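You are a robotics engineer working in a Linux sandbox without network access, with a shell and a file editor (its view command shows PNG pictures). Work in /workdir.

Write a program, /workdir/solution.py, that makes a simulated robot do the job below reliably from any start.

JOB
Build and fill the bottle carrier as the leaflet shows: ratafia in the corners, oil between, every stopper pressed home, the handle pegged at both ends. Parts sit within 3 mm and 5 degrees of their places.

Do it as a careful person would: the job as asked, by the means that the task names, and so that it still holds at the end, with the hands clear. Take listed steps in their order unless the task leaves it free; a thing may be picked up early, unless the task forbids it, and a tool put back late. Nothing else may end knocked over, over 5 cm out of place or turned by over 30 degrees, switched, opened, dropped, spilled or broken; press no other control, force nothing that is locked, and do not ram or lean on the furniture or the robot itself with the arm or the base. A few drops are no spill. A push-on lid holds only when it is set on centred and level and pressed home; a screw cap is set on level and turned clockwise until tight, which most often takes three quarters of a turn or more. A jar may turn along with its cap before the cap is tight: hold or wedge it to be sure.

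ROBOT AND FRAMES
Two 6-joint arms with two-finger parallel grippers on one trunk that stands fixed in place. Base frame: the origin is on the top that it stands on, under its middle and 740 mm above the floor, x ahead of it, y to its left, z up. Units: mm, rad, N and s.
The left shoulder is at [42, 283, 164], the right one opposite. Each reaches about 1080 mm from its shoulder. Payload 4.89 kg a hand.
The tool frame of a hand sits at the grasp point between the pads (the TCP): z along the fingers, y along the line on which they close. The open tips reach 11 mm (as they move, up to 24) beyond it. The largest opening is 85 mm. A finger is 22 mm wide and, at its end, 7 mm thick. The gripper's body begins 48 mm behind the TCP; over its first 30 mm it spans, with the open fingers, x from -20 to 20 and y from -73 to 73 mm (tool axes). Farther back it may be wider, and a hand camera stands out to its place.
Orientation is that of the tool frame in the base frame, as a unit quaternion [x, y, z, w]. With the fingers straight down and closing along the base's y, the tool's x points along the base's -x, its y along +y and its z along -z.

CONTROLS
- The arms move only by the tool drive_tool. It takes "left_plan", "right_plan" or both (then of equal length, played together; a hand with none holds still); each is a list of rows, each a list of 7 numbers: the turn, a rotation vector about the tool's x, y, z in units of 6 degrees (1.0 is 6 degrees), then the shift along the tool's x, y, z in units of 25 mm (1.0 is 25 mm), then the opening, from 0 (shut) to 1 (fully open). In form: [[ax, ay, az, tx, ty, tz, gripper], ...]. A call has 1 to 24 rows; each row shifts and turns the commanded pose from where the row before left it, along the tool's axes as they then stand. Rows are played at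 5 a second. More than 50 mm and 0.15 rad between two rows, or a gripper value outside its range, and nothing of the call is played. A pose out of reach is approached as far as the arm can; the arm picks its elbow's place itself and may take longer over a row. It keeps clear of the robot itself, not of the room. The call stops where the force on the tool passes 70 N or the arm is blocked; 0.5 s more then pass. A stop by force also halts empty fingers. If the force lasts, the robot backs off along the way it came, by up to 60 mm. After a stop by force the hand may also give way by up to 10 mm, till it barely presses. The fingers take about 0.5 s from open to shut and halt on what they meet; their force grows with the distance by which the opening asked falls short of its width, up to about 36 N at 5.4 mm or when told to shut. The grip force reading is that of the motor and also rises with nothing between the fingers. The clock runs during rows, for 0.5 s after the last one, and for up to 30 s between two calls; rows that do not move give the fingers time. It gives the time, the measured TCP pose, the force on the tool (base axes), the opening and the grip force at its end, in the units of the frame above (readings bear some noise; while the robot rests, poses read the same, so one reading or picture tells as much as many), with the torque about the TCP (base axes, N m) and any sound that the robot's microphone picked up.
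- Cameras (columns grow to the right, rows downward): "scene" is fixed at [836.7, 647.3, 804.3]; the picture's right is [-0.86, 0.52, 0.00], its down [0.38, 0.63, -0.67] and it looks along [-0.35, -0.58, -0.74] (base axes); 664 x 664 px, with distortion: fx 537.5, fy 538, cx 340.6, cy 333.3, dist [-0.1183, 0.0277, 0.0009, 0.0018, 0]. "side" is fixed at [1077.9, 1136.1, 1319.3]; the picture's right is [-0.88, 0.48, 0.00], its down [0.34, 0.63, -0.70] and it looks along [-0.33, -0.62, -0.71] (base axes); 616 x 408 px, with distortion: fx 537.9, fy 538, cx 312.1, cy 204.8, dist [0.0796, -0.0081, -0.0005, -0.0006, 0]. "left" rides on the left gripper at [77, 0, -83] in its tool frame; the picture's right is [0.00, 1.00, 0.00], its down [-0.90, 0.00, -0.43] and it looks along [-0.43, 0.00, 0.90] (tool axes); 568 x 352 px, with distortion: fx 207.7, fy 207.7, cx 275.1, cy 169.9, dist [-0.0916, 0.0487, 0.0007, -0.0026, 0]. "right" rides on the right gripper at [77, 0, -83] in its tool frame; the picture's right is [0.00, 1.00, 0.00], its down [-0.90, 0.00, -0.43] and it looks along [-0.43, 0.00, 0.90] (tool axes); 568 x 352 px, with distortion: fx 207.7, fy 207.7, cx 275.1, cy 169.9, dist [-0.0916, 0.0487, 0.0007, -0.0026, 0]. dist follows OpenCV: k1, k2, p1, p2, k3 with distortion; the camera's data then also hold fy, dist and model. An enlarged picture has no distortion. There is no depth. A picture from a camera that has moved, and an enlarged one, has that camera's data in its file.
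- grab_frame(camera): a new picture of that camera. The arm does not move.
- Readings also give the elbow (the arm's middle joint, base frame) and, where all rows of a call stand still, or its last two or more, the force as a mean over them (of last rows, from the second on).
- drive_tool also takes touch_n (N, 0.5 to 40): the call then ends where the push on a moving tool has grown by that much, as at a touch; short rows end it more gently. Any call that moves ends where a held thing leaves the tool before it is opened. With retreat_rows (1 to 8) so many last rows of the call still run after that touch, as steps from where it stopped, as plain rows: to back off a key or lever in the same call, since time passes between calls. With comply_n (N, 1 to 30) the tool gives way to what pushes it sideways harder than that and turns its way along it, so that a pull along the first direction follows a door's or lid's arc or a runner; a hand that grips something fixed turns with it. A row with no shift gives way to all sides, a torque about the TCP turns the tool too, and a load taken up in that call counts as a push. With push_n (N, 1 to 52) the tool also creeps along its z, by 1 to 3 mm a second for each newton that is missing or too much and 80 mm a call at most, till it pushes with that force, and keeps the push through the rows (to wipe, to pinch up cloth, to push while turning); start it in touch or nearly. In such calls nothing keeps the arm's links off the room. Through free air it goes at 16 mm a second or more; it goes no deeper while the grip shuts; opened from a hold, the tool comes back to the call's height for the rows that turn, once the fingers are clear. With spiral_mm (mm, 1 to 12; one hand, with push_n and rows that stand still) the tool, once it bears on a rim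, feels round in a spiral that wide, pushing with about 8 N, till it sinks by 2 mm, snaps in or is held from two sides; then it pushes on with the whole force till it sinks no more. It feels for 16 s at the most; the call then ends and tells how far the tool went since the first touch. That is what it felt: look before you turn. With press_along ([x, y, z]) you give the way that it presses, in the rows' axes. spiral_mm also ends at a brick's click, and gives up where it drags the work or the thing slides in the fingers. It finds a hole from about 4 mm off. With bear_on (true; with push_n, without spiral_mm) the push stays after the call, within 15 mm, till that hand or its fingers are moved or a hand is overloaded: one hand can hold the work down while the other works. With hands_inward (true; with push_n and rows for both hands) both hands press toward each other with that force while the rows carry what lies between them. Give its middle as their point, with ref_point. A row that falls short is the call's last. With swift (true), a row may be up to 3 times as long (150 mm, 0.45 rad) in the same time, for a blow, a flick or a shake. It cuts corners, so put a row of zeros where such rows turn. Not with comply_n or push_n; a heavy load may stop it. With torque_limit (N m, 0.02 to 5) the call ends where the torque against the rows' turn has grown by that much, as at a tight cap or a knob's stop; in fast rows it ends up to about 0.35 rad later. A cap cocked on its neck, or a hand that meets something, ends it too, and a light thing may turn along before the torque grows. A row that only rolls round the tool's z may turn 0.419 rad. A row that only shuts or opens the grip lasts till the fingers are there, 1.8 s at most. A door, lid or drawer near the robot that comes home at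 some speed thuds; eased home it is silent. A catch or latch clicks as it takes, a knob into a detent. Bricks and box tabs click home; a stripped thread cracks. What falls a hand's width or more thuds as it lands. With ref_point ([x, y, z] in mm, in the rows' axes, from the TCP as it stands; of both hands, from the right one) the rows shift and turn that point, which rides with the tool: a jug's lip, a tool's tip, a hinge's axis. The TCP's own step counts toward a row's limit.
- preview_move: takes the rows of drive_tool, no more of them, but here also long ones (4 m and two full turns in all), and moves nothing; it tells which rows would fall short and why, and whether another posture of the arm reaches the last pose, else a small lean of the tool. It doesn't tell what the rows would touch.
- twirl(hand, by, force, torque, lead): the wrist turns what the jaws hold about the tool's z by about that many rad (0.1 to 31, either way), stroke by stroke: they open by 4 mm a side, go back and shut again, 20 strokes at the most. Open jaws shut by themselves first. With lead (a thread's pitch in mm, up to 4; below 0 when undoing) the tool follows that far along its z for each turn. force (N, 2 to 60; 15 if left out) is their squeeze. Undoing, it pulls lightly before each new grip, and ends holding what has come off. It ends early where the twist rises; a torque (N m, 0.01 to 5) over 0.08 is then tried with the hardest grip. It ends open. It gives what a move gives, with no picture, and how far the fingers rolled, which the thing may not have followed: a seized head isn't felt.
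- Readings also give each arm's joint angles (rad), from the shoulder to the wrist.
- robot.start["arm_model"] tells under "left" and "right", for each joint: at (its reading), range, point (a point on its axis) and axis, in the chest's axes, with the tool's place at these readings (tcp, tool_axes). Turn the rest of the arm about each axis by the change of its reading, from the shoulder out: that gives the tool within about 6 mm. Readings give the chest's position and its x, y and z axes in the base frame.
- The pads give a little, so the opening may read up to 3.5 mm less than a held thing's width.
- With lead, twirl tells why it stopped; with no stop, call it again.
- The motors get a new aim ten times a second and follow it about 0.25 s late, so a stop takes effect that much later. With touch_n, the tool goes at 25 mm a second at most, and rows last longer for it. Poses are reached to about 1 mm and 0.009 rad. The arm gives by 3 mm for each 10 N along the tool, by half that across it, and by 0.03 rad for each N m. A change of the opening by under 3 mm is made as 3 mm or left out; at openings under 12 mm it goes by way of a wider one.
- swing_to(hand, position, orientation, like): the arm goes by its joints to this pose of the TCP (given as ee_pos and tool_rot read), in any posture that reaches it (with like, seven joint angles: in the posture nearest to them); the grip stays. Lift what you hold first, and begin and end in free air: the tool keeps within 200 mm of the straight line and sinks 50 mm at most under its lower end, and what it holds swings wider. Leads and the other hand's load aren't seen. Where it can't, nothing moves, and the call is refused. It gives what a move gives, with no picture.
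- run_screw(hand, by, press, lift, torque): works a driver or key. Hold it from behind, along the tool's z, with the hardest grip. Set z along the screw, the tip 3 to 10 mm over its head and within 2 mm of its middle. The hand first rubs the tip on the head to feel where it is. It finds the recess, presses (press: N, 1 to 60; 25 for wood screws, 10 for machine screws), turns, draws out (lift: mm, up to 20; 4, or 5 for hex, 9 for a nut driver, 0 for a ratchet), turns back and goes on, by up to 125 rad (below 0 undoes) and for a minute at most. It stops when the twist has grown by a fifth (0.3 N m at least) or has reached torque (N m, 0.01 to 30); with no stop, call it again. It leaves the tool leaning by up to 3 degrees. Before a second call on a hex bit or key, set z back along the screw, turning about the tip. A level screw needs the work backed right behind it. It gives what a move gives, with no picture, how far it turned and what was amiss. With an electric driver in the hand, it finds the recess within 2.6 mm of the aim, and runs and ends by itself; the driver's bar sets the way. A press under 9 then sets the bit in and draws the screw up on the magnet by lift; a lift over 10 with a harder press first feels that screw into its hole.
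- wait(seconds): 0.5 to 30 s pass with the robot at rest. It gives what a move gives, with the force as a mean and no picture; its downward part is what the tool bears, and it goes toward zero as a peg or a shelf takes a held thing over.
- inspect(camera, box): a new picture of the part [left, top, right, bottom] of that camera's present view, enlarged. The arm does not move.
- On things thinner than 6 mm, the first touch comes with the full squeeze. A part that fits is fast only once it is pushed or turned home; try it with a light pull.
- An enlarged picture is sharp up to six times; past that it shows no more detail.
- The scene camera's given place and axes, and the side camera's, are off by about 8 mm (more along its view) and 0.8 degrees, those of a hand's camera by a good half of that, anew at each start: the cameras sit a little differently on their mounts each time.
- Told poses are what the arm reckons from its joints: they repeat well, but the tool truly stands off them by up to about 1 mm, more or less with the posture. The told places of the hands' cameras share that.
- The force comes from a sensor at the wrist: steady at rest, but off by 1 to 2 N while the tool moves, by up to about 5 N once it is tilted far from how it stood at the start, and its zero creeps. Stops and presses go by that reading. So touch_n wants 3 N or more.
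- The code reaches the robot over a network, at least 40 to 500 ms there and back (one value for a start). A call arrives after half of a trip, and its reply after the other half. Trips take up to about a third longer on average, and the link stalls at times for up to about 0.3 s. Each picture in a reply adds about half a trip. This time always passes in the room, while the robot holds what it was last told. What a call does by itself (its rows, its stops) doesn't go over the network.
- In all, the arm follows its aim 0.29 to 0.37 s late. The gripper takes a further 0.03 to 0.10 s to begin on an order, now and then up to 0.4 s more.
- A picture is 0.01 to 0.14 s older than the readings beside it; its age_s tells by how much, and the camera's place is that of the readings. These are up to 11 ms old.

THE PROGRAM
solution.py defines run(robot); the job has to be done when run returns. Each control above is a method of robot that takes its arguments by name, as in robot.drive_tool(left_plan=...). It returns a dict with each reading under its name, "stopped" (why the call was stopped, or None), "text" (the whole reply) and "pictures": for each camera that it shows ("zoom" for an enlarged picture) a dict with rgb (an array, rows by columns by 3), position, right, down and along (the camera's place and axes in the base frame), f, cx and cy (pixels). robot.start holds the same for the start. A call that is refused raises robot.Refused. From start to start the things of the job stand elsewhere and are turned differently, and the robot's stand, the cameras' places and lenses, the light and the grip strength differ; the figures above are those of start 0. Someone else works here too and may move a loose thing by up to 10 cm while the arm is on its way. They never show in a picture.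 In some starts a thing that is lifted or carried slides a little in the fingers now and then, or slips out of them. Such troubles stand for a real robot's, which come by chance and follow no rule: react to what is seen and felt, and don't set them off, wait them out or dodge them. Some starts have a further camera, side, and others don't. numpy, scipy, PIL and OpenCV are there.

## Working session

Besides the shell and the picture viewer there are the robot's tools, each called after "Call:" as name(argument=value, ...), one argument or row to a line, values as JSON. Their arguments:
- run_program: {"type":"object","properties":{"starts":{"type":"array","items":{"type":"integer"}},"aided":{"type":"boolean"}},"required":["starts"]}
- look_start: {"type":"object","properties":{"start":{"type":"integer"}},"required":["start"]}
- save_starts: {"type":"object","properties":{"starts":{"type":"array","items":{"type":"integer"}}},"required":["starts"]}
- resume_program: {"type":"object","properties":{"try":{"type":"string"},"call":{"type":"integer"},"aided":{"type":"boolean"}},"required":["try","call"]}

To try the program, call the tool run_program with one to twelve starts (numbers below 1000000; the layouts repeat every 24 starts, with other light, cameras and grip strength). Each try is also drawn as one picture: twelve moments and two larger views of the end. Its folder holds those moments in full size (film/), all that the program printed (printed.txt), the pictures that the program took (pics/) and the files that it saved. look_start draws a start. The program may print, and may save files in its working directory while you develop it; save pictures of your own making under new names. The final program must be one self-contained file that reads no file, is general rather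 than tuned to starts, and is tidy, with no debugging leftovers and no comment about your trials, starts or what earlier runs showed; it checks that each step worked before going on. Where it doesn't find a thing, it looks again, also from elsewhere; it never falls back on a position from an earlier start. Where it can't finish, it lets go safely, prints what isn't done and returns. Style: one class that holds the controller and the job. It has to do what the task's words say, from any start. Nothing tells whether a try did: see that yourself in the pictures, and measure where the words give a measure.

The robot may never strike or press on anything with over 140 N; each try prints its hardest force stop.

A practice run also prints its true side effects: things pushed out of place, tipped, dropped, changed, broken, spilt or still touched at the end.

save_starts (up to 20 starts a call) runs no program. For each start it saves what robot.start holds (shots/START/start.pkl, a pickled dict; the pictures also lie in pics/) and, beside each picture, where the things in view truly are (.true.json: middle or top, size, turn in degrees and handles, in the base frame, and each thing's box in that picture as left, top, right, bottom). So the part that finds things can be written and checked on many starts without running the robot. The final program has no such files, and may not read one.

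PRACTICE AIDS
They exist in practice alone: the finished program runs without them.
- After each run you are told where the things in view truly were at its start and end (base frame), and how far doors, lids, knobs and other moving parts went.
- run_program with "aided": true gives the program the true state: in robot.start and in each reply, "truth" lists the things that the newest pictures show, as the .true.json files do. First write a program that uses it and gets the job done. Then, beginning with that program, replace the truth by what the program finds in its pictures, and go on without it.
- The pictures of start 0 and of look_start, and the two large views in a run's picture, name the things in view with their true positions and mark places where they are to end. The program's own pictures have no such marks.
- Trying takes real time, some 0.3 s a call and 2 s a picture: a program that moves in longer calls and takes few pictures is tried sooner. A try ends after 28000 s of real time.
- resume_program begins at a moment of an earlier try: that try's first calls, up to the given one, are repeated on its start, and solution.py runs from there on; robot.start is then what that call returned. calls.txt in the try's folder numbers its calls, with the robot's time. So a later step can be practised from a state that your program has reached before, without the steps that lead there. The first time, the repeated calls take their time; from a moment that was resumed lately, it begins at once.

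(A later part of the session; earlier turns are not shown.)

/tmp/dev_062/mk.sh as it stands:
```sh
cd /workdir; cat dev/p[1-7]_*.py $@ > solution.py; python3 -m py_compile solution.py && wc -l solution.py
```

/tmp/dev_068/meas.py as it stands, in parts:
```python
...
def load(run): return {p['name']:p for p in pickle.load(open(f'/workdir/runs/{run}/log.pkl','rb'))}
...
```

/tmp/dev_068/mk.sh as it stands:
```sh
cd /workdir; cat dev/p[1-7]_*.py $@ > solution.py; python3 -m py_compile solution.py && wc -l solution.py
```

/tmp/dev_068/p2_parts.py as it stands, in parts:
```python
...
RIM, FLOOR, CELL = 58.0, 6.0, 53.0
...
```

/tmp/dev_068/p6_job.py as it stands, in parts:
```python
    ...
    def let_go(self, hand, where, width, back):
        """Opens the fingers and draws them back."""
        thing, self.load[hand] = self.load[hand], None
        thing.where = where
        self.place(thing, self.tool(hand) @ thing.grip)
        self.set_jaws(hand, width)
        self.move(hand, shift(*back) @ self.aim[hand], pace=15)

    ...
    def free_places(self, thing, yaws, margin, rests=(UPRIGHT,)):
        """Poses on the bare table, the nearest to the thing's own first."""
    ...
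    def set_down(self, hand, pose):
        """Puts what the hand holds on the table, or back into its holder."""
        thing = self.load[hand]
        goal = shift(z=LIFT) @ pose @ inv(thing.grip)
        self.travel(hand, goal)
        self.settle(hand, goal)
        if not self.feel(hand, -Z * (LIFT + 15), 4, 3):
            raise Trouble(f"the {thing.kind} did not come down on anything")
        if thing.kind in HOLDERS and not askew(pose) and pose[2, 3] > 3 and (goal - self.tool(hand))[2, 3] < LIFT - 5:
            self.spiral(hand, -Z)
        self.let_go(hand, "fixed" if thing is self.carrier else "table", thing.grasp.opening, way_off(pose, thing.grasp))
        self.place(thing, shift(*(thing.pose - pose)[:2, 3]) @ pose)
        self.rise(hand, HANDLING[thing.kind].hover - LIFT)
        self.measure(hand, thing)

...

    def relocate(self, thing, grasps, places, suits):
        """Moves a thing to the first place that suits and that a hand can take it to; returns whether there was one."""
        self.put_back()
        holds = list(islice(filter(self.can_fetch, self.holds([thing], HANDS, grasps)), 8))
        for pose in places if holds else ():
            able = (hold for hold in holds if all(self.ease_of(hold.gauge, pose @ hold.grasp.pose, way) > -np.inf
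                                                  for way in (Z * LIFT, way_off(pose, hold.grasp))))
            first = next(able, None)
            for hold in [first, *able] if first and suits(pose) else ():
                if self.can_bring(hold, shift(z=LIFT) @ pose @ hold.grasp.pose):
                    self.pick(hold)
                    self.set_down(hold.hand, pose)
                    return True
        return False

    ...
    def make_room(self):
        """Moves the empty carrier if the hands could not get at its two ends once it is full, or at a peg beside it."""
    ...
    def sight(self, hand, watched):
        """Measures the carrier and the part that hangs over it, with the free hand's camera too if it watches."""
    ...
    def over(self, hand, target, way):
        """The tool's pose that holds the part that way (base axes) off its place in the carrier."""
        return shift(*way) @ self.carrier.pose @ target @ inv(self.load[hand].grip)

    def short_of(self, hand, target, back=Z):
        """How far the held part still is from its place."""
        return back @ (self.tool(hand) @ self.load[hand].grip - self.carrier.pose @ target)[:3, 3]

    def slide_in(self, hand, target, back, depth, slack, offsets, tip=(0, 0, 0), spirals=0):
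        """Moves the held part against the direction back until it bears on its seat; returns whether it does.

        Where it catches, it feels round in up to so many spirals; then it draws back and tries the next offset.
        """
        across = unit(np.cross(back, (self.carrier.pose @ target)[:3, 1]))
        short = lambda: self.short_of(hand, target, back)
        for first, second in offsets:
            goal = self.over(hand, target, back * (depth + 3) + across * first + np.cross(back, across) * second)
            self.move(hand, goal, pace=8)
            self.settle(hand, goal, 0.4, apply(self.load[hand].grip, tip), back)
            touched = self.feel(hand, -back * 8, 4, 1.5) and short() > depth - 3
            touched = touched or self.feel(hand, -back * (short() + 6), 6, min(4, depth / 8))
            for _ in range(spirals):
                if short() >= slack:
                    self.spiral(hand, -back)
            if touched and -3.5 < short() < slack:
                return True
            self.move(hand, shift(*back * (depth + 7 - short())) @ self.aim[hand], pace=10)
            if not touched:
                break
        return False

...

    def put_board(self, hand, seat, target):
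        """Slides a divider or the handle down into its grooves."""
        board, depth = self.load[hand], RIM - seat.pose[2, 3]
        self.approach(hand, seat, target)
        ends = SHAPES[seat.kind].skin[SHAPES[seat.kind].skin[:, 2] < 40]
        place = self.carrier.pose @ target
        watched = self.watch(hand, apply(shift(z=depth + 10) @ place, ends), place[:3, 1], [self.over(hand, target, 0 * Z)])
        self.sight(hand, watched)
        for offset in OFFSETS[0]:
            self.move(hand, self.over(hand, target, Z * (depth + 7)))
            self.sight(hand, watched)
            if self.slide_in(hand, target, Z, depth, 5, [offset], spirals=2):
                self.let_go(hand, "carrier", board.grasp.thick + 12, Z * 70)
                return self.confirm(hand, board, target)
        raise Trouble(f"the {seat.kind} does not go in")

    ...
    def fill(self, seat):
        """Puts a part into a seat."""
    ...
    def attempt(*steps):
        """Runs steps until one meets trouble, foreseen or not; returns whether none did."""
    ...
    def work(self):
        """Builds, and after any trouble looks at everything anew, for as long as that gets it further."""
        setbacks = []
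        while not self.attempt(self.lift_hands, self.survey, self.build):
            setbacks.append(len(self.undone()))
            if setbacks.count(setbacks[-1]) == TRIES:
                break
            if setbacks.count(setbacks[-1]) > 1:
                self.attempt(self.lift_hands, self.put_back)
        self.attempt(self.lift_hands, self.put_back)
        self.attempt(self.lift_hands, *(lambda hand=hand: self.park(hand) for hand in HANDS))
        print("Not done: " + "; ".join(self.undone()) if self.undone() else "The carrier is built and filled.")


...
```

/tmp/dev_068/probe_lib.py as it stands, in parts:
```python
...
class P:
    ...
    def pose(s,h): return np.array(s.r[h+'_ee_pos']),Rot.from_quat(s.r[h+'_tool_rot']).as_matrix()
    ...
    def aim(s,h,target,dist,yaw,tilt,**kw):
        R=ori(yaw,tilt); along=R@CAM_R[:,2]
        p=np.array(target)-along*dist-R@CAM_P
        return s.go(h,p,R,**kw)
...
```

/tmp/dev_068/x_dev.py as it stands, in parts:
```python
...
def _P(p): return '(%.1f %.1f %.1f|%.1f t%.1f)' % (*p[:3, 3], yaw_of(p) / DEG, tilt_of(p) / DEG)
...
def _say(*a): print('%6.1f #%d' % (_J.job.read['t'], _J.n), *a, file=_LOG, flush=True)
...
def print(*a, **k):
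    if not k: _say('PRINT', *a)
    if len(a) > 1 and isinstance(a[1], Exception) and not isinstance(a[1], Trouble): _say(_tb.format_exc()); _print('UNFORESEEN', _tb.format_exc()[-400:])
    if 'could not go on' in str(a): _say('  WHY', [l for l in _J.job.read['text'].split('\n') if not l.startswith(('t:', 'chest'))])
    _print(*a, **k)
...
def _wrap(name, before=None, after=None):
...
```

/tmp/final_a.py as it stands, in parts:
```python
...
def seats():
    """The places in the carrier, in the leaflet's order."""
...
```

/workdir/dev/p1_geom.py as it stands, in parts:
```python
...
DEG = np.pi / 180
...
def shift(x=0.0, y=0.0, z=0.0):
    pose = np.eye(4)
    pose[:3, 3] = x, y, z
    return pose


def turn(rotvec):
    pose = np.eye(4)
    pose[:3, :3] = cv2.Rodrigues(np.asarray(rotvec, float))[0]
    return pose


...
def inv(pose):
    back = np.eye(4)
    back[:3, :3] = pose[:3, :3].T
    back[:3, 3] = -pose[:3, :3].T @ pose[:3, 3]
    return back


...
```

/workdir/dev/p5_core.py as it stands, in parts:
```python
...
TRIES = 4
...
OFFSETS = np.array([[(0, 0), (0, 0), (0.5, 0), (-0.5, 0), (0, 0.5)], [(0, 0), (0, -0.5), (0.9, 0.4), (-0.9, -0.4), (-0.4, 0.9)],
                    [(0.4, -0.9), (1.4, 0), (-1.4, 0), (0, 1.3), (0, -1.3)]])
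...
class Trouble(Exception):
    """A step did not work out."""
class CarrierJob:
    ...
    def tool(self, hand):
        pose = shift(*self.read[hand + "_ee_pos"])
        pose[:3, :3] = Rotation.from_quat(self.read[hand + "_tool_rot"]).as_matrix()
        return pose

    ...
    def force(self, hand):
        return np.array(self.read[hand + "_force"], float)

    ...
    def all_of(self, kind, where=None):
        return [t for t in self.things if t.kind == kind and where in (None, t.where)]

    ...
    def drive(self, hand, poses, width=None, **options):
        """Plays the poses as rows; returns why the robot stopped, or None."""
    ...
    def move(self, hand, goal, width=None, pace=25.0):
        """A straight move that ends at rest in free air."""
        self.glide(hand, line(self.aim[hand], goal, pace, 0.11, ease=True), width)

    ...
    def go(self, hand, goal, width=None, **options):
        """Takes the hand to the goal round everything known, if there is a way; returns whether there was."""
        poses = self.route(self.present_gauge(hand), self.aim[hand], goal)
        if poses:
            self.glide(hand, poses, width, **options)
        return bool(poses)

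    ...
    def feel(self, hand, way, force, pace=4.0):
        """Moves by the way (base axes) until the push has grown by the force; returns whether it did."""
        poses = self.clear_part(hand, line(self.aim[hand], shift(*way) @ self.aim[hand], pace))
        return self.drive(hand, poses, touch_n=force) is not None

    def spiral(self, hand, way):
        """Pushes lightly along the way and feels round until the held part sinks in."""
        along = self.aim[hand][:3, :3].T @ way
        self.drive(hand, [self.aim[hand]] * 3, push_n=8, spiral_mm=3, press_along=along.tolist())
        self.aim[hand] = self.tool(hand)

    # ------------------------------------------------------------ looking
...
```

```bash
cd /workdir; python3 - <<'E'
from PIL import Image
ims=[Image.open(f'/workdir/runs/071_start172/{n}.png').convert('RGB') for n in ('before','after')]
W=Image.new('RGB',(1136,351))
for k,i in enumerate(ims): W.paste(i,(k*568,0))
W.save('/tmp/w.png')
E
grep -B14 -A14 "slide_in False" runs/054_start172/log.txt | grep -v "EXTRA\|SPIRAL" | cut -c1-190 | head -40
```

```text
 116.0 #48   fit4 other [20, 21] sh 0.87 n 454 d [1.1 0.5 -0.0] [-0.0 -0.6 -0.2] (434.1 -56.5 80.3|-113.6 t0.8)
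 118.9 #50   fit5 other [22] sh 0.97 n 444 d [-0.2 0.3 0.0] [0.0 0.0 -0.0] (435.1 -54.4 0.0|66.7 t0.0)
 118.9 #52   fit6 carrier [24] sh 0.83 n 343 d [0.2 -0.0 -0.0] [-0.0 0.1 -0.2] (435.2 -54.4 -0.0|66.5 t0.1)
 118.9 #52   fit7 other [23, 24] sh 0.83 n 429 d [0.1 -0.3 -0.1] [-0.0 0.1 -0.0] (434.3 -54.9 65.0|-112.9 t0.3)
 118.9 #52   fit8 other [23, 24] sh 0.82 n 428 d [0.1 -0.3 -0.1] [-0.0 0.1 -0.0] (434.3 -54.9 65.0|-112.9 t0.3)
 128.2 #57   settle [-0.3 -0.1 0.2][-0.3 0.0 -0.2][-0.1 0.0 -0.2] [0.18 0.09 0.32] [0.13 0.07 -0.28]
 130.2 #58   drive right {'touch_n': 4} w None -> 4.8 (433.0 -59.2 108.5|-113.4 t15.7) F [0.3 -0.5 -0.7]  
 132.7 #59   drive right {'touch_n': 6} w None -> 4.8 (433.1 -58.7 84.6|-113.3 t16.1) F [0.6 -0.2 -1.2] stopped in row 9 (right hand): TOU 
 150.1 #60   drive right {'push_n': 8, 'spiral_mm': 3, 'press_along': [0.2690092748113978, -0.006377318316694274, 0.9631164726431237]} w None -> 4.8 (430.1 -57.8 79.8|-114.0 t15.8) F [-2.4 -
 167.1 #61   drive right {'push_n': 8, 'spiral_mm': 3, 'press_along': [0.27233224717956306, -0.004848734274577798, 0.9621910605082882]} w None -> 5.2 (427.8 -59.1 76.8|-114.2 t15.9) F [1.3 -
 169.7 #62   slide_in False short 56.18
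 171.5 #64   fit9 other [25] sh 0.21 n 97 d [-1.1 1.7 0.0] [0.0 0.0 1.6] (433.1 -54.8 0.0|68.3 t0.0)
 171.5 #64   fit10 other [25] sh 0.21 n 95 d [-0.5 2.3 -0.2] [0.0 0.0 -1.5] (432.8 -53.9 -0.2|65.3 t0.0)
 171.5 #64 PRINT Trouble: the carrier is not where it should be
 171.5 #64 CHECK
 189.8 #68   drive left {} w 85.0 -> 85.3 (430.1 264.7 430.1|-60.3 t0.3) F [0.0 -0.5 -0.1]  
 194.7 #70   drive left {} w 85.0 -> 85.3 (429.7 265.0 429.7|180.0 t0.1) F [-0.3 -0.7 -0.4]  
 199.5 #72   drive left {} w 85.0 -> 85.3 (429.6 264.9 429.7|60.1 t0.1) F [-0.1 -0.1 0.5]  
 203.0 #74   drive left {} w 85.0 -> 85.3 (439.8 129.6 429.9|1.0 t0.1) F [0.0 0.2 -0.7]  
 207.8 #76   drive left {} w 85.0 -> 85.3 (439.8 129.8 430.2|120.3 t0.1) F [0.3 0.2 -0.1]  
 212.7 #78   drive left {} w 85.0 -> 85.3 (439.8 129.8 429.7|-119.7 t0.1) F [0.0 -0.2 -0.4]  
 216.1 #80 STOCK True leafle(303.1 5.1 0.0|-4.3 t0.0) carrie(435.9 -54.7 0.0|66.4 t0.0) handle(420.6 364.2 12.0|-3.1 t0.0) short (390.2 -282.8 12.0|115.7 t0.0) short (349.5 -302.7 12.0|115.6
 216.1 #80 CHECK
 216.1 #80 CHECK
 216.1 #80 CHECK
```

View /tmp/w.png

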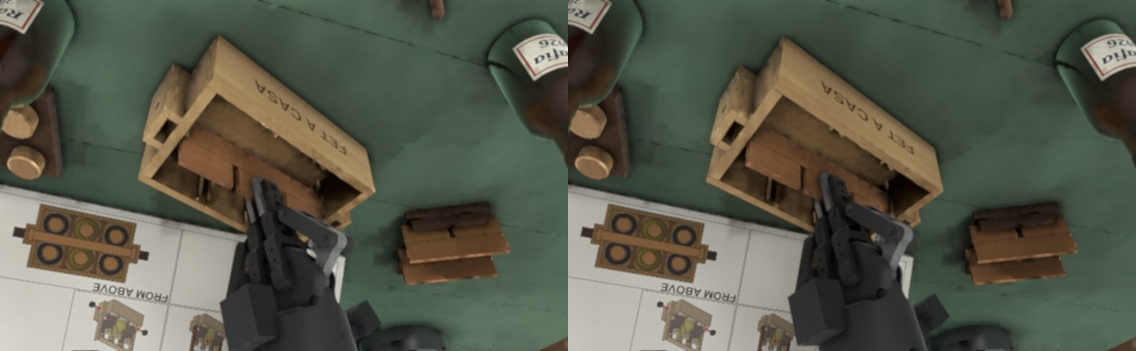

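```bash
cd /workdir; cat > /tmp/lift.py <<'E'
def run(robot):
    p=P(robot); h=HAND; p.g[h]=0.
    def say(tag):
        r=p.r; q,R=p.pose(h)
        mean=[v for k,v in r.items() if 'mean' in k]
        tr=robot.grab_frame(camera='scene').get('truth',[])
        print(tag,q.round(1),'tilt %.1f'%np.degrees(np.arcsin(R[2,0])),'F',r[h+'_force'],'T',(R.T@np.array(r[h+'_torque'])).round(2),(r['stopped'] or '')[:60],[(t['centre'][2],t['tilt']) for t in tr if 'long' in t['name'] or 'wooden' in t['name'] or ('short' in t['name'] and t['centre'][2]!=37)])
    def rows(rs,**k): p.r=robot.drive_tool(**{h+'_plan':[list(map(float,r))+[0] for r in rs]},**k)
    def up(d):
        q,R=p.pose(h); v=R.T@[0,0,d/25/4]
        rows([[0,0,0,*v]]*4+[[0]*6]*4); say('up %d'%d)
    def rock(a):
        q,R=p.pose(h); ref=R.T@(np.array([q[0],q[1],48])-q)
        rows([[0,a/24,0,0,0,0]]*4+[[0,-a/24,0,0,0,0]]*8+[[0,a/24,0,0,0,0]]*4+[[0]*6]*4,ref_point=ref.tolist()); say('rock %d'%a)
    say('start')
    up(4); print([k for k in p.r if 'force' in k]); up(3); rock(3); up(2); rock(5); up(2); rock(7); up(5); up(10)
HAND='right'
E
cat dev/probe_lib.py /tmp/lift.py > solution.py
```

```text
(no output)
```

Call:
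resume_program(
  try="054_start172",
  call=61,
  aided=true,
)

```text
start 172: the program ran to its end; ended at 198 s after 19 calls; force stops 0; side effects: bc long is still touched; picture: runs/072_start172/film.png
truly, at the start (base frame, mm): wooden bottle carrier middle [435.0, -54.0, 29.0], turned 67.0 degrees; long divider middle [309.0, -321.0, 37.0], turned 116.0 degrees; short divider middle [390.0, -282.0, 37.0], turned 116.0 degrees; short divider middle [350.0, -302.0, 37.0], turned 116.0 degrees; small ratafia bottle middle [568.0, -223.0, 63.0], turned 97.0 degrees; small oil bottle middle [603.0, -295.0, 63.0], turned 52.0 degrees; small ratafia bottle middle [556.0, -406.0, 63.0], turned 77.0 degrees; small ratafia bottle middle [503.0, 125.0, 63.0], turned 126.0 degrees; small oil bottle middle [533.0, 245.0, 63.0], turned 113.0 degrees; small ratafia bottle middle [598.0, 119.0, 63.0], turned 35.0 degrees; carrier handle middle [420.0, 365.0, 100.0], turned 177.0 degrees; handle peg middle [589.0, -133.0, 9.0], turned 46.0 degrees; handle peg middle [580.0, 28.0, 9.0], turned 73.0 degrees; cork stopper middle [426.0, 149.0, 21.0], turned 87.0 degrees; cork stopper middle [428.0, 197.0, 21.0], turned 87.0 degrees; cork stopper middle [430.0, 245.0, 21.0], turned 87.0 degrees
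truly, at the end (base frame, mm): wooden bottle carrier middle [428.0, -55.0, 29.0], turned 65.0 degrees; long divider middle [428.0, -55.0, 75.0], turned -115.0 degrees; short divider middle [390.0, -282.0, 37.0], turned 116.0 degrees; short divider middle [350.0, -302.0, 37.0], turned 116.0 degrees; small ratafia bottle middle [568.0, -223.0, 63.0], turned 97.0 degrees; small oil bottle middle [603.0, -295.0, 63.0], turned 52.0 degrees; small ratafia bottle middle [556.0, -406.0, 63.0], turned 77.0 degrees; small ratafia bottle middle [503.0, 125.0, 63.0], turned 126.0 degrees; small oil bottle middle [533.0, 245.0, 63.0], turned 113.0 degrees; small ratafia bottle middle [598.0, 119.0, 63.0], turned 35.0 degrees; carrier handle middle [420.0, 365.0, 100.0], turned 177.0 degrees; handle peg middle [589.0, -133.0, 9.0], turned 46.0 degrees; handle peg middle [580.0, 28.0, 9.0], turned 73.0 degrees; cork stopper middle [426.0, 149.0, 21.0], turned 87.0 degrees; cork stopper middle [428.0, 197.0, 21.0], turned 87.0 degrees; cork stopper middle [430.0, 245.0, 21.0], turned 87.0 degrees
start [427.8 -59.2  76.9] tilt -15.9 F [1.3, -3.6, 7.3] T [ 0.08 -0.08  0.14]  [(29.0, 0), (51.0, 4)]
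up 4 [427.1 -58.6  77.5] tilt -15.8 F [0.2, -0.4, -2.9] T [-0.05 -0.01  0.  ]  [(29.0, 0), (52.0, 4)]
['left_force', 'left_mean force', 'left_grasp_force', 'right_force', 'right_mean force', 'right_grasp_force']
up 3 [427.  -58.3  80.4] tilt -15.9 F [0.1, 0.2, -3.4] T [-0.01  0.03  0.  ]  [(32.0, 1), (55.0, 4)]
rock 3 [427.  -58.6  81.1] tilt -15.9 F [0.4, 0.7, -0.1] T [ 0.03 -0.01 -0.03]  [(29.0, 0), (56.0, 2)]
up 2 [427.  -58.7  83.5] tilt -15.9 F [0.3, 0.0, -1.0] T [-0.03 -0.02 -0.  ]  [(29.0, 0), (58.0, 2)]
rock 5 [427.1 -59.2  83.1] tilt -15.9 F [0.4, 0.1, -0.9] T [-0.06  0.01 -0.02]  [(29.0, 0), (58.0, 1)]
up 2 [426.9 -59.2  85.5] tilt -15.9 F [0.2, -0.3, -0.8] T [-0.05 -0.04  0.  ]  [(29.0, 0), (60.0, 1)]
rock 7 [426.4 -59.   85.7] tilt -15.8 F [0.6, -0.5, -1.5] T [-0.05 -0.07 -0.04]  [(29.0, 0), (61.0, 2)]
up 5 [426.5 -58.8  90.3] tilt -15.8 F [0.2, -0.1, -1.4] T [-0.05 -0.02  0.  ]  [(29.0, 0), (65.0, 2)]
up 10 [426.7 -58.9 100.1] tilt -15.8 F [0.4, 0.0, -1.3] T [-0.04 -0.01 -0.01]  [(29.0, 0), (75.0, 2)]
```

Call:
resume_program(
  try="068_start219",
  call=86,
  aided=true,
)

```text
start 219: the program ran to its end; ended at 243 s after 19 calls; force stops 0; side effects: bc short1 is still touched; picture: runs/073_start219/film.png
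truly, at the start (base frame, mm): wooden bottle carrier middle [438.0, 37.0, 29.0], turned 92.0 degrees; long divider middle [365.0, -185.0, 37.0], turned 83.0 degrees; short divider middle [454.0, -196.0, 37.0], turned 83.0 degrees; short divider middle [410.0, -191.0, 37.0], turned 83.0 degrees; small ratafia bottle middle [584.0, -93.0, 63.0], turned -86.0 degrees; small oil bottle middle [519.0, -201.0, 63.0], turned 101.0 degrees; small ratafia bottle middle [532.0, -291.0, 63.0], turned 94.0 degrees; small ratafia bottle middle [498.0, 220.0, 63.0], turned 105.0 degrees; small oil bottle middle [480.0, 348.0, 63.0], turned 89.0 degrees; small ratafia bottle middle [611.0, 245.0, 63.0], turned 83.0 degrees; carrier handle middle [464.0, 475.0, 100.0], turned 178.0 degrees; handle peg middle [615.0, 45.0, 9.0], turned -90.0 degrees; handle peg middle [559.0, 111.0, 9.0], turned -84.0 degrees; cork stopper middle [368.0, 191.0, 21.0], turned 75.0 degrees; cork stopper middle [381.0, 237.0, 21.0], turned 75.0 degrees; cork stopper middle [393.0, 284.0, 21.0], turned 75.0 degrees
truly, at the end (base frame, mm): wooden bottle carrier middle [438.0, 36.0, 29.0], turned 90.0 degrees; long divider middle [438.0, 36.0, 31.0], turned 90.0 degrees; short divider middle [454.0, -196.0, 37.0], turned 83.0 degrees; short divider middle [436.0, 62.0, 84.0], turned 0.0 degrees; small ratafia bottle middle [584.0, -93.0, 63.0], turned -86.0 degrees; small oil bottle middle [519.0, -201.0, 63.0], turned 101.0 degrees; small ratafia bottle middle [532.0, -291.0, 63.0], turned 94.0 degrees; small ratafia bottle middle [498.0, 220.0, 63.0], turned 105.0 degrees; small oil bottle middle [480.0, 348.0, 63.0], turned 89.0 degrees; small ratafia bottle middle [611.0, 245.0, 63.0], turned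 83.0 degrees; carrier handle middle [464.0, 475.0, 100.0], turned 178.0 degrees; handle peg middle [615.0, 45.0, 9.0], turned -90.0 degrees; handle peg middle [559.0, 111.0, 9.0], turned -84.0 degrees; cork stopper middle [368.0, 191.0, 21.0], turned 75.0 degrees; cork stopper middle [381.0, 237.0, 21.0], turned 75.0 degrees; cork stopper middle [393.0, 284.0, 21.0], turned 75.0 degrees
start [411.7  62.4  84.1] tilt -2.5 F [-2.5, 0.4, 8.8] T [-0.01  0.24  0.22]  [(29.0, 0), (31.0, 0), (61.0, 4)]
up 4 [411.4  62.3  85.3] tilt -2.6 F [-0.3, 0.0, -1.7] T [-0.01  0.11  0.02]  [(30.0, 1), (32.0, 1), (62.0, 4)]
['left_force', 'left_mean force', 'left_grasp_force', 'right_force', 'right_mean force', 'right_grasp_force']
up 3 [411.5  62.5  88.3] tilt -2.6 F [0.3, -0.1, -1.8] T [-0.03  0.09 -0.01]  [(30.0, 1), (32.0, 1), (65.0, 4)]
rock 3 [411.1  62.7  88.3] tilt -2.8 F [0.2, 0.3, -1.7] T [-0.02  0.1   0.  ]  [(29.0, 0), (31.0, 0), (65.0, 4)]
up 2 [411.3  62.5  89.8] tilt -2.8 F [0.8, -0.2, -1.2] T [-0.07  0.12 -0.02]  [(29.0, 0), (31.0, 0), (67.0, 4)]
rock 5 [411.2  62.6  90.3] tilt -3.0 F [-0.3, 0.0, -1.1] T [0.04 0.08 0.01]  [(29.0, 0), (31.0, 0), (68.0, 4)]
up 2 [411.3  62.7  92.2] tilt -2.6 F [0.0, 0.0, -0.1] T [ 0.01 -0.05 -0.  ]  [(29.0, 0), (31.0, 0), (69.0, 4)]
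rock 7 [411.1  62.3  92.6] tilt -2.9 F [-0.1, 0.0, 0.2] T [-0.    0.   -0.01]  [(29.0, 0), (31.0, 0), (70.0, 4)]
up 5 [411.   62.2  97.3] tilt -2.9 F [-0.1, 0.0, -0.8] T [ 0.01 -0.01 -0.01]  [(29.0, 0), (31.0, 0), (74.0, 4)]
up 10 [410.9  62.1 107.3] tilt -2.9 F [0.3, -0.1, -0.6] T [-0.04  0.08 -0.01]  [(29.0, 0), (31.0, 0), (84.0, 4)]
```

```bash
cd /workdir; cat > /tmp/st2.py <<'E'
import glob,re,collections,numpy as np
sh=collections.defaultdict(list); short=collections.defaultdict(list); dz=collections.defaultdict(list)
for f in sorted(glob.glob('/workdir/runs/0[5-6]*/log.txt')):
    if '/06[3-6]' in f or f.split('/')[-2][:3] in('063','064','065','066'): continue
    kind=None; wait=False
    for l in open(f):
        m=re.search(r'PICK (\w+) (long divider|short divider|handle|bottle|cork|peg|carrier)',l)
        if m: kind=m.group(2); wait=False
        if kind in('long divider','short divider','handle'):
            m=re.search(r'slide_in True short ([-\d.]+)',l)
            if m: short[kind].append(float(m.group(1))); wait=True
            m=re.search(r'fit\d+ %s \[\d+\] sh ([\d.]+) n (\d+) d \[(.*?)\]'%kind,l)
            if m and wait: sh[kind].append((float(m.group(1)),int(m.group(2)),f.split('/')[-2])); dz[kind].append(float(m.group(3).split()[2])); wait=False
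for k in sh:
    print(k,len(sh[k]),'short pct',np.percentile(short[k],[0,5,50,90,97,100]).round(1),'dz',np.percentile(dz[k],[0,50,100]))
    print('   lowest',sorted(sh[k])[:5])
E
python3 /tmp/st2.py; grep -n "heard\|mean force" solution.py dev/p*.py | head -5; grep -n "def step_of" -A8 dev/p1_geom.py;  grep -n "^def turn" -A6 dev/p1_geom.py; sed -n 1,22p dev/p1_geom.py
```

```text
handle 50 short pct [-1.1 -0.9  0.3  2.   2.6  2.8] dz [-0.7  0.2  0.9]
   lowest [(0.77, 152, '054_start172'), (0.86, 150, '067_start210'), (0.86, 155, '053_start175'), (0.86, 156, '061_start199'), (0.87, 151, '057_start181')]
long divider 48 short pct [-1.8 -0.5  0.5  1.1  1.4  2.1] dz [-0.7  0.2  1.2]
   lowest [(0.66, 243, '061_start193'), (0.76, 314, '057_start191'), (0.78, 302, '061_start196'), (0.78, 312, '053_start187'), (0.79, 318, '054_start176')]
short divider 96 short pct [-0.9 -0.4  0.5  1.3  1.5  2.3] dz [-0.8  0.1  1.1]
   lowest [(0.76, 177, '061_start196'), (0.78, 181, '053_start187'), (0.78, 184, '053_start168'), (0.78, 184, '054_start172'), (0.8, 190, '057_start181')]
dev/p6_job.py:591:            seat.pressed = abs(proud()) < (2.5 if self.read.get("heard") or force == 40 else 0.4)
42:def step_of(pose):
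43-    return np.r_[pose[:3, 3], Rotation.from_matrix(pose[:3, :3]).as_rotvec()]
44-
45-
46-def inv(pose):
47-    back = np.eye(4)
48-    back[:3, :3] = pose[:3, :3].T
49-    back[:3, 3] = -pose[:3, :3].T @ pose[:3, 3]
50-    return back
31:def turn(rotvec):
32-    pose = np.eye(4)
33-    pose[:3, :3] = cv2.Rodrigues(np.asarray(rotvec, float))[0]
34-    return pose
35-
36-
37-def nudge(step):
"""Builds and fills the bottle carrier: dividers, bottles, stoppers, handle, pegs.

The hand cameras find the parts on the table and measure each of them before it is taken and again in
the fingers, by fitting its shape to the picture. Ways are planned round all that is known, and parts are
seated by touch. After any trouble the table is looked over anew and the work goes on from what is there.

Lengths are in mm, angles in rad, forces in N. A pose is a 4 x 4 matrix.
"""
import heapq
from itertools import islice
from types import SimpleNamespace as Bag

import cv2
import numpy as np
from scipy import ndimage, optimize
from scipy.spatial.transform import Rotation

X, Y, Z = np.eye(3)
DEG = np.pi / 180
HANDS = ("left", "right")
```

```bash
cd /workdir; cat dev/ed.py; cat > /tmp/e1.py <<'E'
exec(open('/workdir/dev/ed.py').read())
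def rep(f,a,b):
    s=open(f).read(); assert s.count(a)==1,(s.count(a),a); open(f,'w').write(s.replace(a,b))
C,J='/workdir/dev/p5_core.py','/workdir/dev/p6_job.py'
rep(C,'''    def spiral(self, hand, way):
        """Pushes lightly along the way and feels round until the held part sinks in."""
        along = self.aim[hand][:3, :3].T @ way
        self.drive(hand, [self.aim[hand]] * 3, push_n=8, spiral_mm=3, press_along=along.tolist())
        self.aim[hand] = self.tool(hand)
''','''    def push(self, hand, poses, force, **options):
        """Plays the poses while the hand pushes down with the force."""
        self.drive(hand, poses, push_n=force, press_along=(-self.aim[hand][2, :3]).tolist(), **options)
        self.aim[hand] = self.tool(hand)

    def spiral(self, hand):
        """Pushes down lightly and feels round until the held part sinks in."""
        self.push(hand, [self.aim[hand]] * 3, 8, spiral_mm=3)

    def weigh(self, hand):
        """What the hand bears at rest."""
        self.drive(hand, [self.aim[hand]] * 7)
        return -self.read.get(hand + "_mean force", self.force(hand))[2]
''')
rep(J,"            self.spiral(hand, -Z)\n","            self.spiral(hand)\n")
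rep(J,'''    def relocate(self, thing''','''    def lay_aside(self):
        """Empties the hands on the bare table."""
        for hand, thing in self.load.items():
            places = islice(self.free_places(thing, [0], 50), 0, 60, 6) if thing else ()
            pose = next((pose for pose in places if self.go(hand, shift(z=160) @ pose @ inv(thing.grip))), None)
            if pose is not None:
                self.set_down(hand, pose)

    def relocate(self, thing''')
rep(J,'''tip=(0, 0, 0), spirals=0):''','''tip=(0, 0, 0), remedy=None):''')
rep(J,'''        Where it catches, it feels round in up to so many spirals; then it draws back and tries the next offset.''',
'''        Where it catches, the remedy is tried; failing that, it draws back and tries the next offset.''')
rep(J,'''            for _ in range(spirals):
                if short() >= slack:
                    self.spiral(hand, -back)
''','''            if remedy and short() > 3:
                remedy()
''')
rep(J,'''    def put_board(self''','''    def rocking(self, hand, target, rise):
        """Poses that rock the held board to and fro in its own plane and lift it by that much."""
        pivot = self.carrier.pose @ target @ shift(z=RIM - 10 - target[2, 3])
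        return [shift(z=rise * t) @ pivot @ turn(Y * 5 * DEG * np.sin(2 * np.pi * t)) @ inv(pivot) @ self.aim[hand]
                for t in np.arange(1, 25) / 24]

    def coax(self, hand, target, weight):
        """Works in a board that has caught, or else loosens it, so that the carrier will not come up with it.

        The weight is what the hand bears with the board alone.
        """
        self.spiral(hand)
        if not 4 < self.short_of(hand, target) < RIM - target[2, 3] - 4:
            return
        for _ in range(TRIES):
            for _ in range(4):
                self.drive(hand, self.rocking(hand, target, 3.5))
            if self.weigh(hand) < weight + 1.4:
                return
            self.feel(hand, -Z * 20, 4, 2)
            for _ in range(2):
                self.push(hand, self.rocking(hand, target, 0), 6)
                if self.short_of(hand, target) < 3:
                    return
        self.let_go(hand, "wedged", self.load[hand].grasp.opening, Z * 70)
        raise Trouble("a part is wedged in the carrier")

    def put_board(self''')
rep(J,'''        self.sight(hand, watched)
        for offset in OFFSETS[0]:
            self.move(hand, self.over(hand, target, Z * (depth + 7)))
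            self.sight(hand, watched)
            if self.slide_in(hand, target, Z, depth, 5, [offset], spirals=2):''','''        self.sight(hand, watched)
        for offset in OFFSETS[0]:
            self.move(hand, self.over(hand, target, Z * (depth + 7)))
            weight = self.weigh(hand)
            self.sight(hand, watched)
            if self.slide_in(hand, target, Z, depth, 4, [offset], remedy=lambda: self.coax(hand, target, weight)):''')
rep(J,'''            if setbacks.count(setbacks[-1]) == TRIES:
''','''            if setbacks.count(setbacks[-1]) == TRIES or any(thing.where == "wedged" for thing in self.things):
''')
rep(J,'''        self.attempt(self.lift_hands, self.put_back)
        self.attempt(self.lift_hands, *(''','''        if not self.attempt(self.lift_hands, self.put_back):
            self.attempt(self.lift_hands, self.lay_aside)
        self.attempt(self.lift_hands, *(''')
E
python3 /tmp/e1.py
cat >> dev/x_dev.py <<'E'
_wrap('weigh', after=lambda s, r, h: _say('  WEIGH %.2f' % r, s.read.get(h + '_mean force'), _P(s.tool(h))))
E
cat > dev/x_wedge.py <<'E'
_rng = np.random.default_rng(int(abs(_tm.time() * 1000)) % 100000)
_old_sight, _old_build, _count = CarrierJob.sight, CarrierJob.build, {}
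def _sight(s, hand, watched):
    _old_sight(s, hand, watched)
    b = s.load[hand]; n = _count[id(b)] = _count.get(id(b), 0) + 1
    if n in (2, 3):
        e = _rng.choice([-1, 1]) * _rng.uniform(2.5, 5)
        b.true_grip, b.grip = b.grip, b.grip @ turn(Y * e * DEG)
        _say('INJECT', b.kind, round(e, 1))
CarrierJob.sight = _sight
def _build(s):
    full = s.seats
    if not s.all_of('bottle', 'carrier'): s.make_room()
    for seat in full[:3]:
        if seat.part is None: s.fill(seat)
CarrierJob.build = _build
CarrierJob.undone = lambda s: [x.kind for x in s.seats[:3] if x.part is None]
E
sh dev/mk.sh dev/x_dev.py dev/x_wedge.py
```

```text
p1,p2,p3,p4,p5,p6=('/workdir/dev/'+n for n in ('p1_geom.py','p2_parts.py','p3_vision.py','p4_search.py','p5_core.py','p6_job.py'))
def sub(f,a,b,n=1):
    s=open(f).read(); assert s.count(a)>=1,(f,a); open(f,'w').write(s.replace(a,b) if n==0 else s.replace(a,b,n))
def between(f,a,b,new):
    s=open(f).read(); i=s.index(a); j=len(s) if b is None else s.index(b,i); open(f,'w').write(s[:i]+new+s[j:])
2267 solution.py
```

Call:
run_program(
  starts=[219,172,201,189],
)

```text
start 219: the program ran to its end; ended at 403 s after 153 calls; force stops 0; side effects: none; picture: runs/074_start219/film.png
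truly, at the start (base frame, mm): wooden bottle carrier middle [438.0, 37.0, 29.0], turned 92.0 degrees; long divider middle [365.0, -185.0, 37.0], turned 83.0 degrees; short divider middle [454.0, -196.0, 37.0], turned 83.0 degrees; short divider middle [410.0, -191.0, 37.0], turned 83.0 degrees; small ratafia bottle middle [584.0, -93.0, 63.0], turned -86.0 degrees; small oil bottle middle [519.0, -201.0, 63.0], turned 101.0 degrees; small ratafia bottle middle [532.0, -291.0, 63.0], turned 94.0 degrees; small ratafia bottle middle [498.0, 220.0, 63.0], turned 105.0 degrees; small oil bottle middle [480.0, 348.0, 63.0], turned 89.0 degrees; small ratafia bottle middle [611.0, 245.0, 63.0], turned 83.0 degrees; carrier handle middle [464.0, 475.0, 100.0], turned 178.0 degrees; handle peg middle [615.0, 45.0, 9.0], turned -90.0 degrees; handle peg middle [559.0, 111.0, 9.0], turned -84.0 degrees; cork stopper middle [368.0, 191.0, 21.0], turned 75.0 degrees; cork stopper middle [381.0, 237.0, 21.0], turned 75.0 degrees; cork stopper middle [393.0, 284.0, 21.0], turned 75.0 degrees
truly, at the end (base frame, mm): wooden bottle carrier middle [436.0, 34.0, 29.0], turned 95.0 degrees; long divider middle [436.0, 34.0, 31.0], turned 95.0 degrees; short divider middle [438.0, 8.0, 31.0], turned -175.0 degrees; short divider middle [434.0, 61.0, 31.0], turned 5.0 degrees; small ratafia bottle middle [584.0, -93.0, 63.0], turned -86.0 degrees; small oil bottle middle [519.0, -201.0, 63.0], turned 101.0 degrees; small ratafia bottle middle [532.0, -291.0, 63.0], turned 94.0 degrees; small ratafia bottle middle [498.0, 220.0, 63.0], turned 105.0 degrees; small oil bottle middle [480.0, 348.0, 63.0], turned 89.0 degrees; small ratafia bottle middle [611.0, 245.0, 63.0], turned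 83.0 degrees; carrier handle middle [464.0, 475.0, 100.0], turned 178.0 degrees; handle peg middle [615.0, 45.0, 9.0], turned -90.0 degrees; handle peg middle [559.0, 111.0, 9.0], turned -84.0 degrees; cork stopper middle [368.0, 191.0, 21.0], turned 75.0 degrees; cork stopper middle [381.0, 237.0, 21.0], turned 75.0 degrees; cork stopper middle [393.0, 284.0, 21.0], turned 75.0 degrees
The carrier is built and filled.

start 172: the program ran to its end; ended at 451 s after 166 calls; force stops 0; side effects: none; picture: runs/074_start172/film.png
truly, at the start (base frame, mm): wooden bottle carrier middle [435.0, -54.0, 29.0], turned 67.0 degrees; long divider middle [309.0, -321.0, 37.0], turned 116.0 degrees; short divider middle [390.0, -282.0, 37.0], turned 116.0 degrees; short divider middle [350.0, -302.0, 37.0], turned 116.0 degrees; small ratafia bottle middle [568.0, -223.0, 63.0], turned 97.0 degrees; small oil bottle middle [603.0, -295.0, 63.0], turned 52.0 degrees; small ratafia bottle middle [556.0, -406.0, 63.0], turned 77.0 degrees; small ratafia bottle middle [503.0, 125.0, 63.0], turned 126.0 degrees; small oil bottle middle [533.0, 245.0, 63.0], turned 113.0 degrees; small ratafia bottle middle [598.0, 119.0, 63.0], turned 35.0 degrees; carrier handle middle [420.0, 365.0, 100.0], turned 177.0 degrees; handle peg middle [589.0, -133.0, 9.0], turned 46.0 degrees; handle peg middle [580.0, 28.0, 9.0], turned 73.0 degrees; cork stopper middle [426.0, 149.0, 21.0], turned 87.0 degrees; cork stopper middle [428.0, 197.0, 21.0], turned 87.0 degrees; cork stopper middle [430.0, 245.0, 21.0], turned 87.0 degrees
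truly, at the end (base frame, mm): wooden bottle carrier middle [434.0, -54.0, 29.0], turned 67.0 degrees; long divider middle [435.0, -54.0, 31.0], turned -113.0 degrees; short divider middle [445.0, -29.0, 31.0], turned 157.0 degrees; short divider middle [424.0, -78.0, 31.0], turned 157.0 degrees; small ratafia bottle middle [568.0, -223.0, 63.0], turned 97.0 degrees; small oil bottle middle [603.0, -295.0, 63.0], turned 52.0 degrees; small ratafia bottle middle [556.0, -406.0, 63.0], turned 77.0 degrees; small ratafia bottle middle [503.0, 125.0, 63.0], turned 126.0 degrees; small oil bottle middle [533.0, 245.0, 63.0], turned 113.0 degrees; small ratafia bottle middle [598.0, 119.0, 63.0], turned 35.0 degrees; carrier handle middle [420.0, 365.0, 100.0], turned 177.0 degrees; handle peg middle [589.0, -133.0, 9.0], turned 46.0 degrees; handle peg middle [580.0, 28.0, 9.0], turned 73.0 degrees; cork stopper middle [426.0, 149.0, 21.0], turned 87.0 degrees; cork stopper middle [428.0, 197.0, 21.0], turned 87.0 degrees; cork stopper middle [430.0, 245.0, 21.0], turned 87.0 degrees
The carrier is built and filled.

start 201: the program ran to its end; ended at 389 s after 161 calls; force stops 0; side effects: none; picture: runs/074_start201/film.png
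truly, at the start (base frame, mm): wooden bottle carrier middle [430.0, -53.0, 29.0], turned 80.0 degrees; long divider middle [391.0, -261.0, 37.0], turned 98.0 degrees; short divider middle [480.0, -248.0, 37.0], turned 98.0 degrees; short divider middle [436.0, -255.0, 37.0], turned 98.0 degrees; small ratafia bottle middle [572.0, -212.0, 63.0], turned 102.0 degrees; small oil bottle middle [612.0, -281.0, 63.0], turned 76.0 degrees; small ratafia bottle middle [593.0, -378.0, 63.0], turned 117.0 degrees; small ratafia bottle middle [494.0, 105.0, 63.0], turned -11.0 degrees; small oil bottle middle [587.0, 241.0, 63.0], turned -145.0 degrees; small ratafia bottle middle [475.0, 249.0, 63.0], turned 93.0 degrees; carrier handle middle [429.0, 368.0, 100.0], turned -175.0 degrees; handle peg middle [656.0, -30.0, 9.0], turned -124.0 degrees; handle peg middle [618.0, 45.0, 9.0], turned 106.0 degrees; cork stopper middle [404.0, 140.0, 21.0], turned 86.0 degrees; cork stopper middle [407.0, 188.0, 21.0], turned 86.0 degrees; cork stopper middle [410.0, 235.0, 21.0], turned 86.0 degrees
truly, at the end (base frame, mm): wooden bottle carrier middle [419.0, -60.0, 29.0], turned 80.0 degrees; long divider middle [419.0, -60.0, 31.0], turned -100.0 degrees; short divider middle [415.0, -87.0, 31.0], turned 170.0 degrees; short divider middle [424.0, -34.0, 31.0], turned 170.0 degrees; small ratafia bottle middle [572.0, -212.0, 63.0], turned 102.0 degrees; small oil bottle middle [612.0, -281.0, 63.0], turned 76.0 degrees; small ratafia bottle middle [593.0, -378.0, 63.0], turned 117.0 degrees; small ratafia bottle middle [494.0, 105.0, 63.0], turned -11.0 degrees; small oil bottle middle [587.0, 241.0, 63.0], turned -145.0 degrees; small ratafia bottle middle [475.0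, 249.0, 63.0], turned 93.0 degrees; carrier handle middle [429.0, 368.0, 100.0], turned -175.0 degrees; handle peg middle [656.0, -30.0, 9.0], turned -124.0 degrees; handle peg middle [618.0, 45.0, 9.0], turned 106.0 degrees; cork stopper middle [404.0, 140.0, 21.0], turned 86.0 degrees; cork stopper middle [407.0, 188.0, 21.0], turned 86.0 degrees; cork stopper middle [410.0, 235.0, 21.0], turned 86.0 degrees
The carrier is built and filled.

start 189: the program ran to its end; ended at 425 s after 158 calls; force stops 0; side effects: none; picture: runs/074_start189/film.png
truly, at the start (base frame, mm): wooden bottle carrier middle [470.0, -47.0, 29.0], turned 85.0 degrees; long divider middle [262.0, -260.0, 37.0], turned 100.0 degrees; short divider middle [351.0, -244.0, 37.0], turned 100.0 degrees; short divider middle [306.0, -252.0, 37.0], turned 100.0 degrees; small ratafia bottle middle [522.0, -207.0, 63.0], turned 60.0 degrees; small oil bottle middle [632.0, -212.0, 63.0], turned 12.0 degrees; small ratafia bottle middle [467.0, -433.0, 63.0], turned 64.0 degrees; small ratafia bottle middle [488.0, 120.0, 63.0], turned 80.0 degrees; small oil bottle middle [488.0, 188.0, 63.0], turned 107.0 degrees; small ratafia bottle middle [644.0, 171.0, 63.0], turned 110.0 degrees; carrier handle middle [464.0, 325.0, 100.0], turned -166.0 degrees; handle peg middle [618.0, -123.0, 9.0], turned 139.0 degrees; handle peg middle [619.0, -38.0, 9.0], turned 97.0 degrees; cork stopper middle [414.0, 109.0, 21.0], turned 89.0 degrees; cork stopper middle [415.0, 157.0, 21.0], turned 89.0 degrees; cork stopper middle [416.0, 205.0, 21.0], turned 89.0 degrees
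truly, at the end (base frame, mm): wooden bottle carrier middle [472.0, -42.0, 29.0], turned 85.0 degrees; long divider middle [472.0, -42.0, 31.0], turned 85.0 degrees; short divider middle [470.0, -68.0, 31.0], turned 175.0 degrees; short divider middle [475.0, -15.0, 31.0], turned 175.0 degrees; small ratafia bottle middle [522.0, -207.0, 63.0], turned 60.0 degrees; small oil bottle middle [632.0, -212.0, 63.0], turned 12.0 degrees; small ratafia bottle middle [467.0, -433.0, 63.0], turned 64.0 degrees; small ratafia bottle middle [488.0, 120.0, 63.0], turned 80.0 degrees; small oil bottle middle [488.0, 188.0, 63.0], turned 107.0 degrees; small ratafia bottle middle [644.0, 171.0, 63.0], turned 110.0 degrees; carrier handle middle [464.0, 325.0, 100.0], turned -166.0 degrees; handle peg middle [618.0, -123.0, 9.0], turned 139.0 degrees; handle peg middle [619.0, -38.0, 9.0], turned 97.0 degrees; cork stopper middle [414.0, 109.0, 21.0], turned 89.0 degrees; cork stopper middle [415.0, 157.0, 21.0], turned 89.0 degrees; cork stopper middle [416.0, 205.0, 21.0], turned 89.0 degrees
The carrier is built and filled.
```

```bash
cd /workdir; cat > /tmp/wl.py <<'E'
import glob,re,sys
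for f in sorted(glob.glob(f'/workdir/runs/{sys.argv[1]}*/log.txt')):
    print('==',f.split('/')[-2]); out=''
    for l in open(f):
        if 'PICK' in l: print(out); out=re.search(r'PICK \w+ (\w+)',l).group(1)+':'
        m=re.search(r'INJECT .* ([-\d.]+)$',l.strip())
        if m: out+=' inj'+m.group(1)
        m=re.search(r'WEIGH ([-\d.]+) (None)?',l)
        if m: out+=' W'+m.group(1)+(m.group(2) or '')
        m=re.search(r"drive \w+ \{'(touch_n|push_n)': (\d+)(, 'pr.*?)?\}.*\(([-\d.]+) ([-\d.]+) ([-\d.]+)\|.*F (\[.*?\]) ?(\S*)",l)
        if m and 'w None -> 2' not in l: out+=' %s%s@%.0f%s'%(m.group(1)[0],m.group(2),float(m.group(6)),'T' if m.group(8) else '')
        m=re.search(r'slide_in (\w+) short ([-\d.]+)',l)
        if m: out+=' =>'+(m.group(2) if m.group(1)=='True' else 'no')+' |'
        if 'PRINT Tr' in l or 'LOGERR' in l: out+=' !!'+l.split('PRINT')[-1].strip()
    print(out)
E
python3 /tmp/wl.py 074
```

```text
== 074_start172

long: W1.22 inj3.4 t4@108 t6@83T p8@80 W0.63 =>no | W0.65 inj4.5 t4@105 t6@79T p8@76 W0.84 =>no | W1.03 t4@104T p8@75T W0.76 =>no | W0.68 t4@101 t6@54T =>-0.22 |
short: W-0.12 inj-4.6 t4@106 t6@57T =>-1.45 |
short: W-0.18 inj-3.7 t4@104 t6@81T p8@56 =>-1.65 |
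== 074_start189

long: W-1.29 inj3.2 t4@110T t6@95T p8@86T W-0.50 =>no | W-0.25 inj-3.2 t4@111T p8@58T =>0.41 |
short: W-0.46 inj-3.6 t4@105 t6@81T p8@57T =>-0.04 |
short: W-0.66 inj2.6 t4@103 t6@88T p8@57T =>1.18 |
== 074_start201

long: W0.06 inj-3.9 t4@103 t6@90T p8@74 W-0.34 =>no | W-0.15 inj-3.6 t4@101 t6@87T p8@73 W0.21 =>no | W0.08 t4@101 t6@54T =>0.37 |
short: W-0.35 inj-3.2 t4@106 t6@57T =>-1.66 |
short: W-0.48 inj-3.9 t4@105 t6@91T p8@56T =>-1.07 |
== 074_start219

long: W-0.29 inj4.9 t4@104 t6@95T p8@56T =>-0.07 |
short: W-0.42 inj2.9 t4@102 t6@90T p8@80T W-0.00 =>no | W0.39 inj-3.3 t4@104 t6@82T p8@55 =>-1.91 |
short: W-0.10 inj3.1 t4@107 t6@93T p8@72T W0.67 =>no | W0.58 inj-4.4 t4@110 t6@96T p8@61T =>-1.39 |
```

```bash
cd /workdir; sed -i 's/weight + 1.4:/weight + 1.2:/' dev/p6_job.py; grep -n "PICK.*handle" -A9 runs/069_start219/log.txt | grep "CHECK\|PICK"; grep -n "PICK.*handle" -A9 runs/067_start212/log.txt | grep "CHECK\|PICK"; cat > dev/x_fake.py <<'E'
_old_coax = CarrierJob.coax
def _coax(s, hand, target, weight):
    return _old_coax(s, hand, target, weight - 5)
CarrierJob.coax = _coax
_old_board, _old_back = CarrierJob.put_board, CarrierJob.put_back
def _board(s, hand, seat, target):
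    if seat is s.seats[2]:
        raise Trouble('fake')
    return _old_board(s, hand, seat, target)
def _back(s):
    if any(s.load.values()): raise Trouble('fake: holder blocked')
CarrierJob.put_board, CarrierJob.put_back = _board, _back
CarrierJob.survey = (lambda old: lambda s: old(s) if s.carrier is None else None)(CarrierJob.survey)
E
sh dev/mk.sh dev/x_dev.py dev/x_wedge.py dev/x_fake.py
```

```text
347: 971.5 #418 PICK left handle (464.3 474.7 12.0|-1.6 t0.0) heading -2 tilt 0 cpu 123
354- 989.6 #426 CHECK
372:1088.8 #437 PICK left handle (504.7 376.8 12.0|159.7 t0.0) heading -20 tilt 42 cpu 128
379-1107.0 #444 CHECK
2280 solution.py
```

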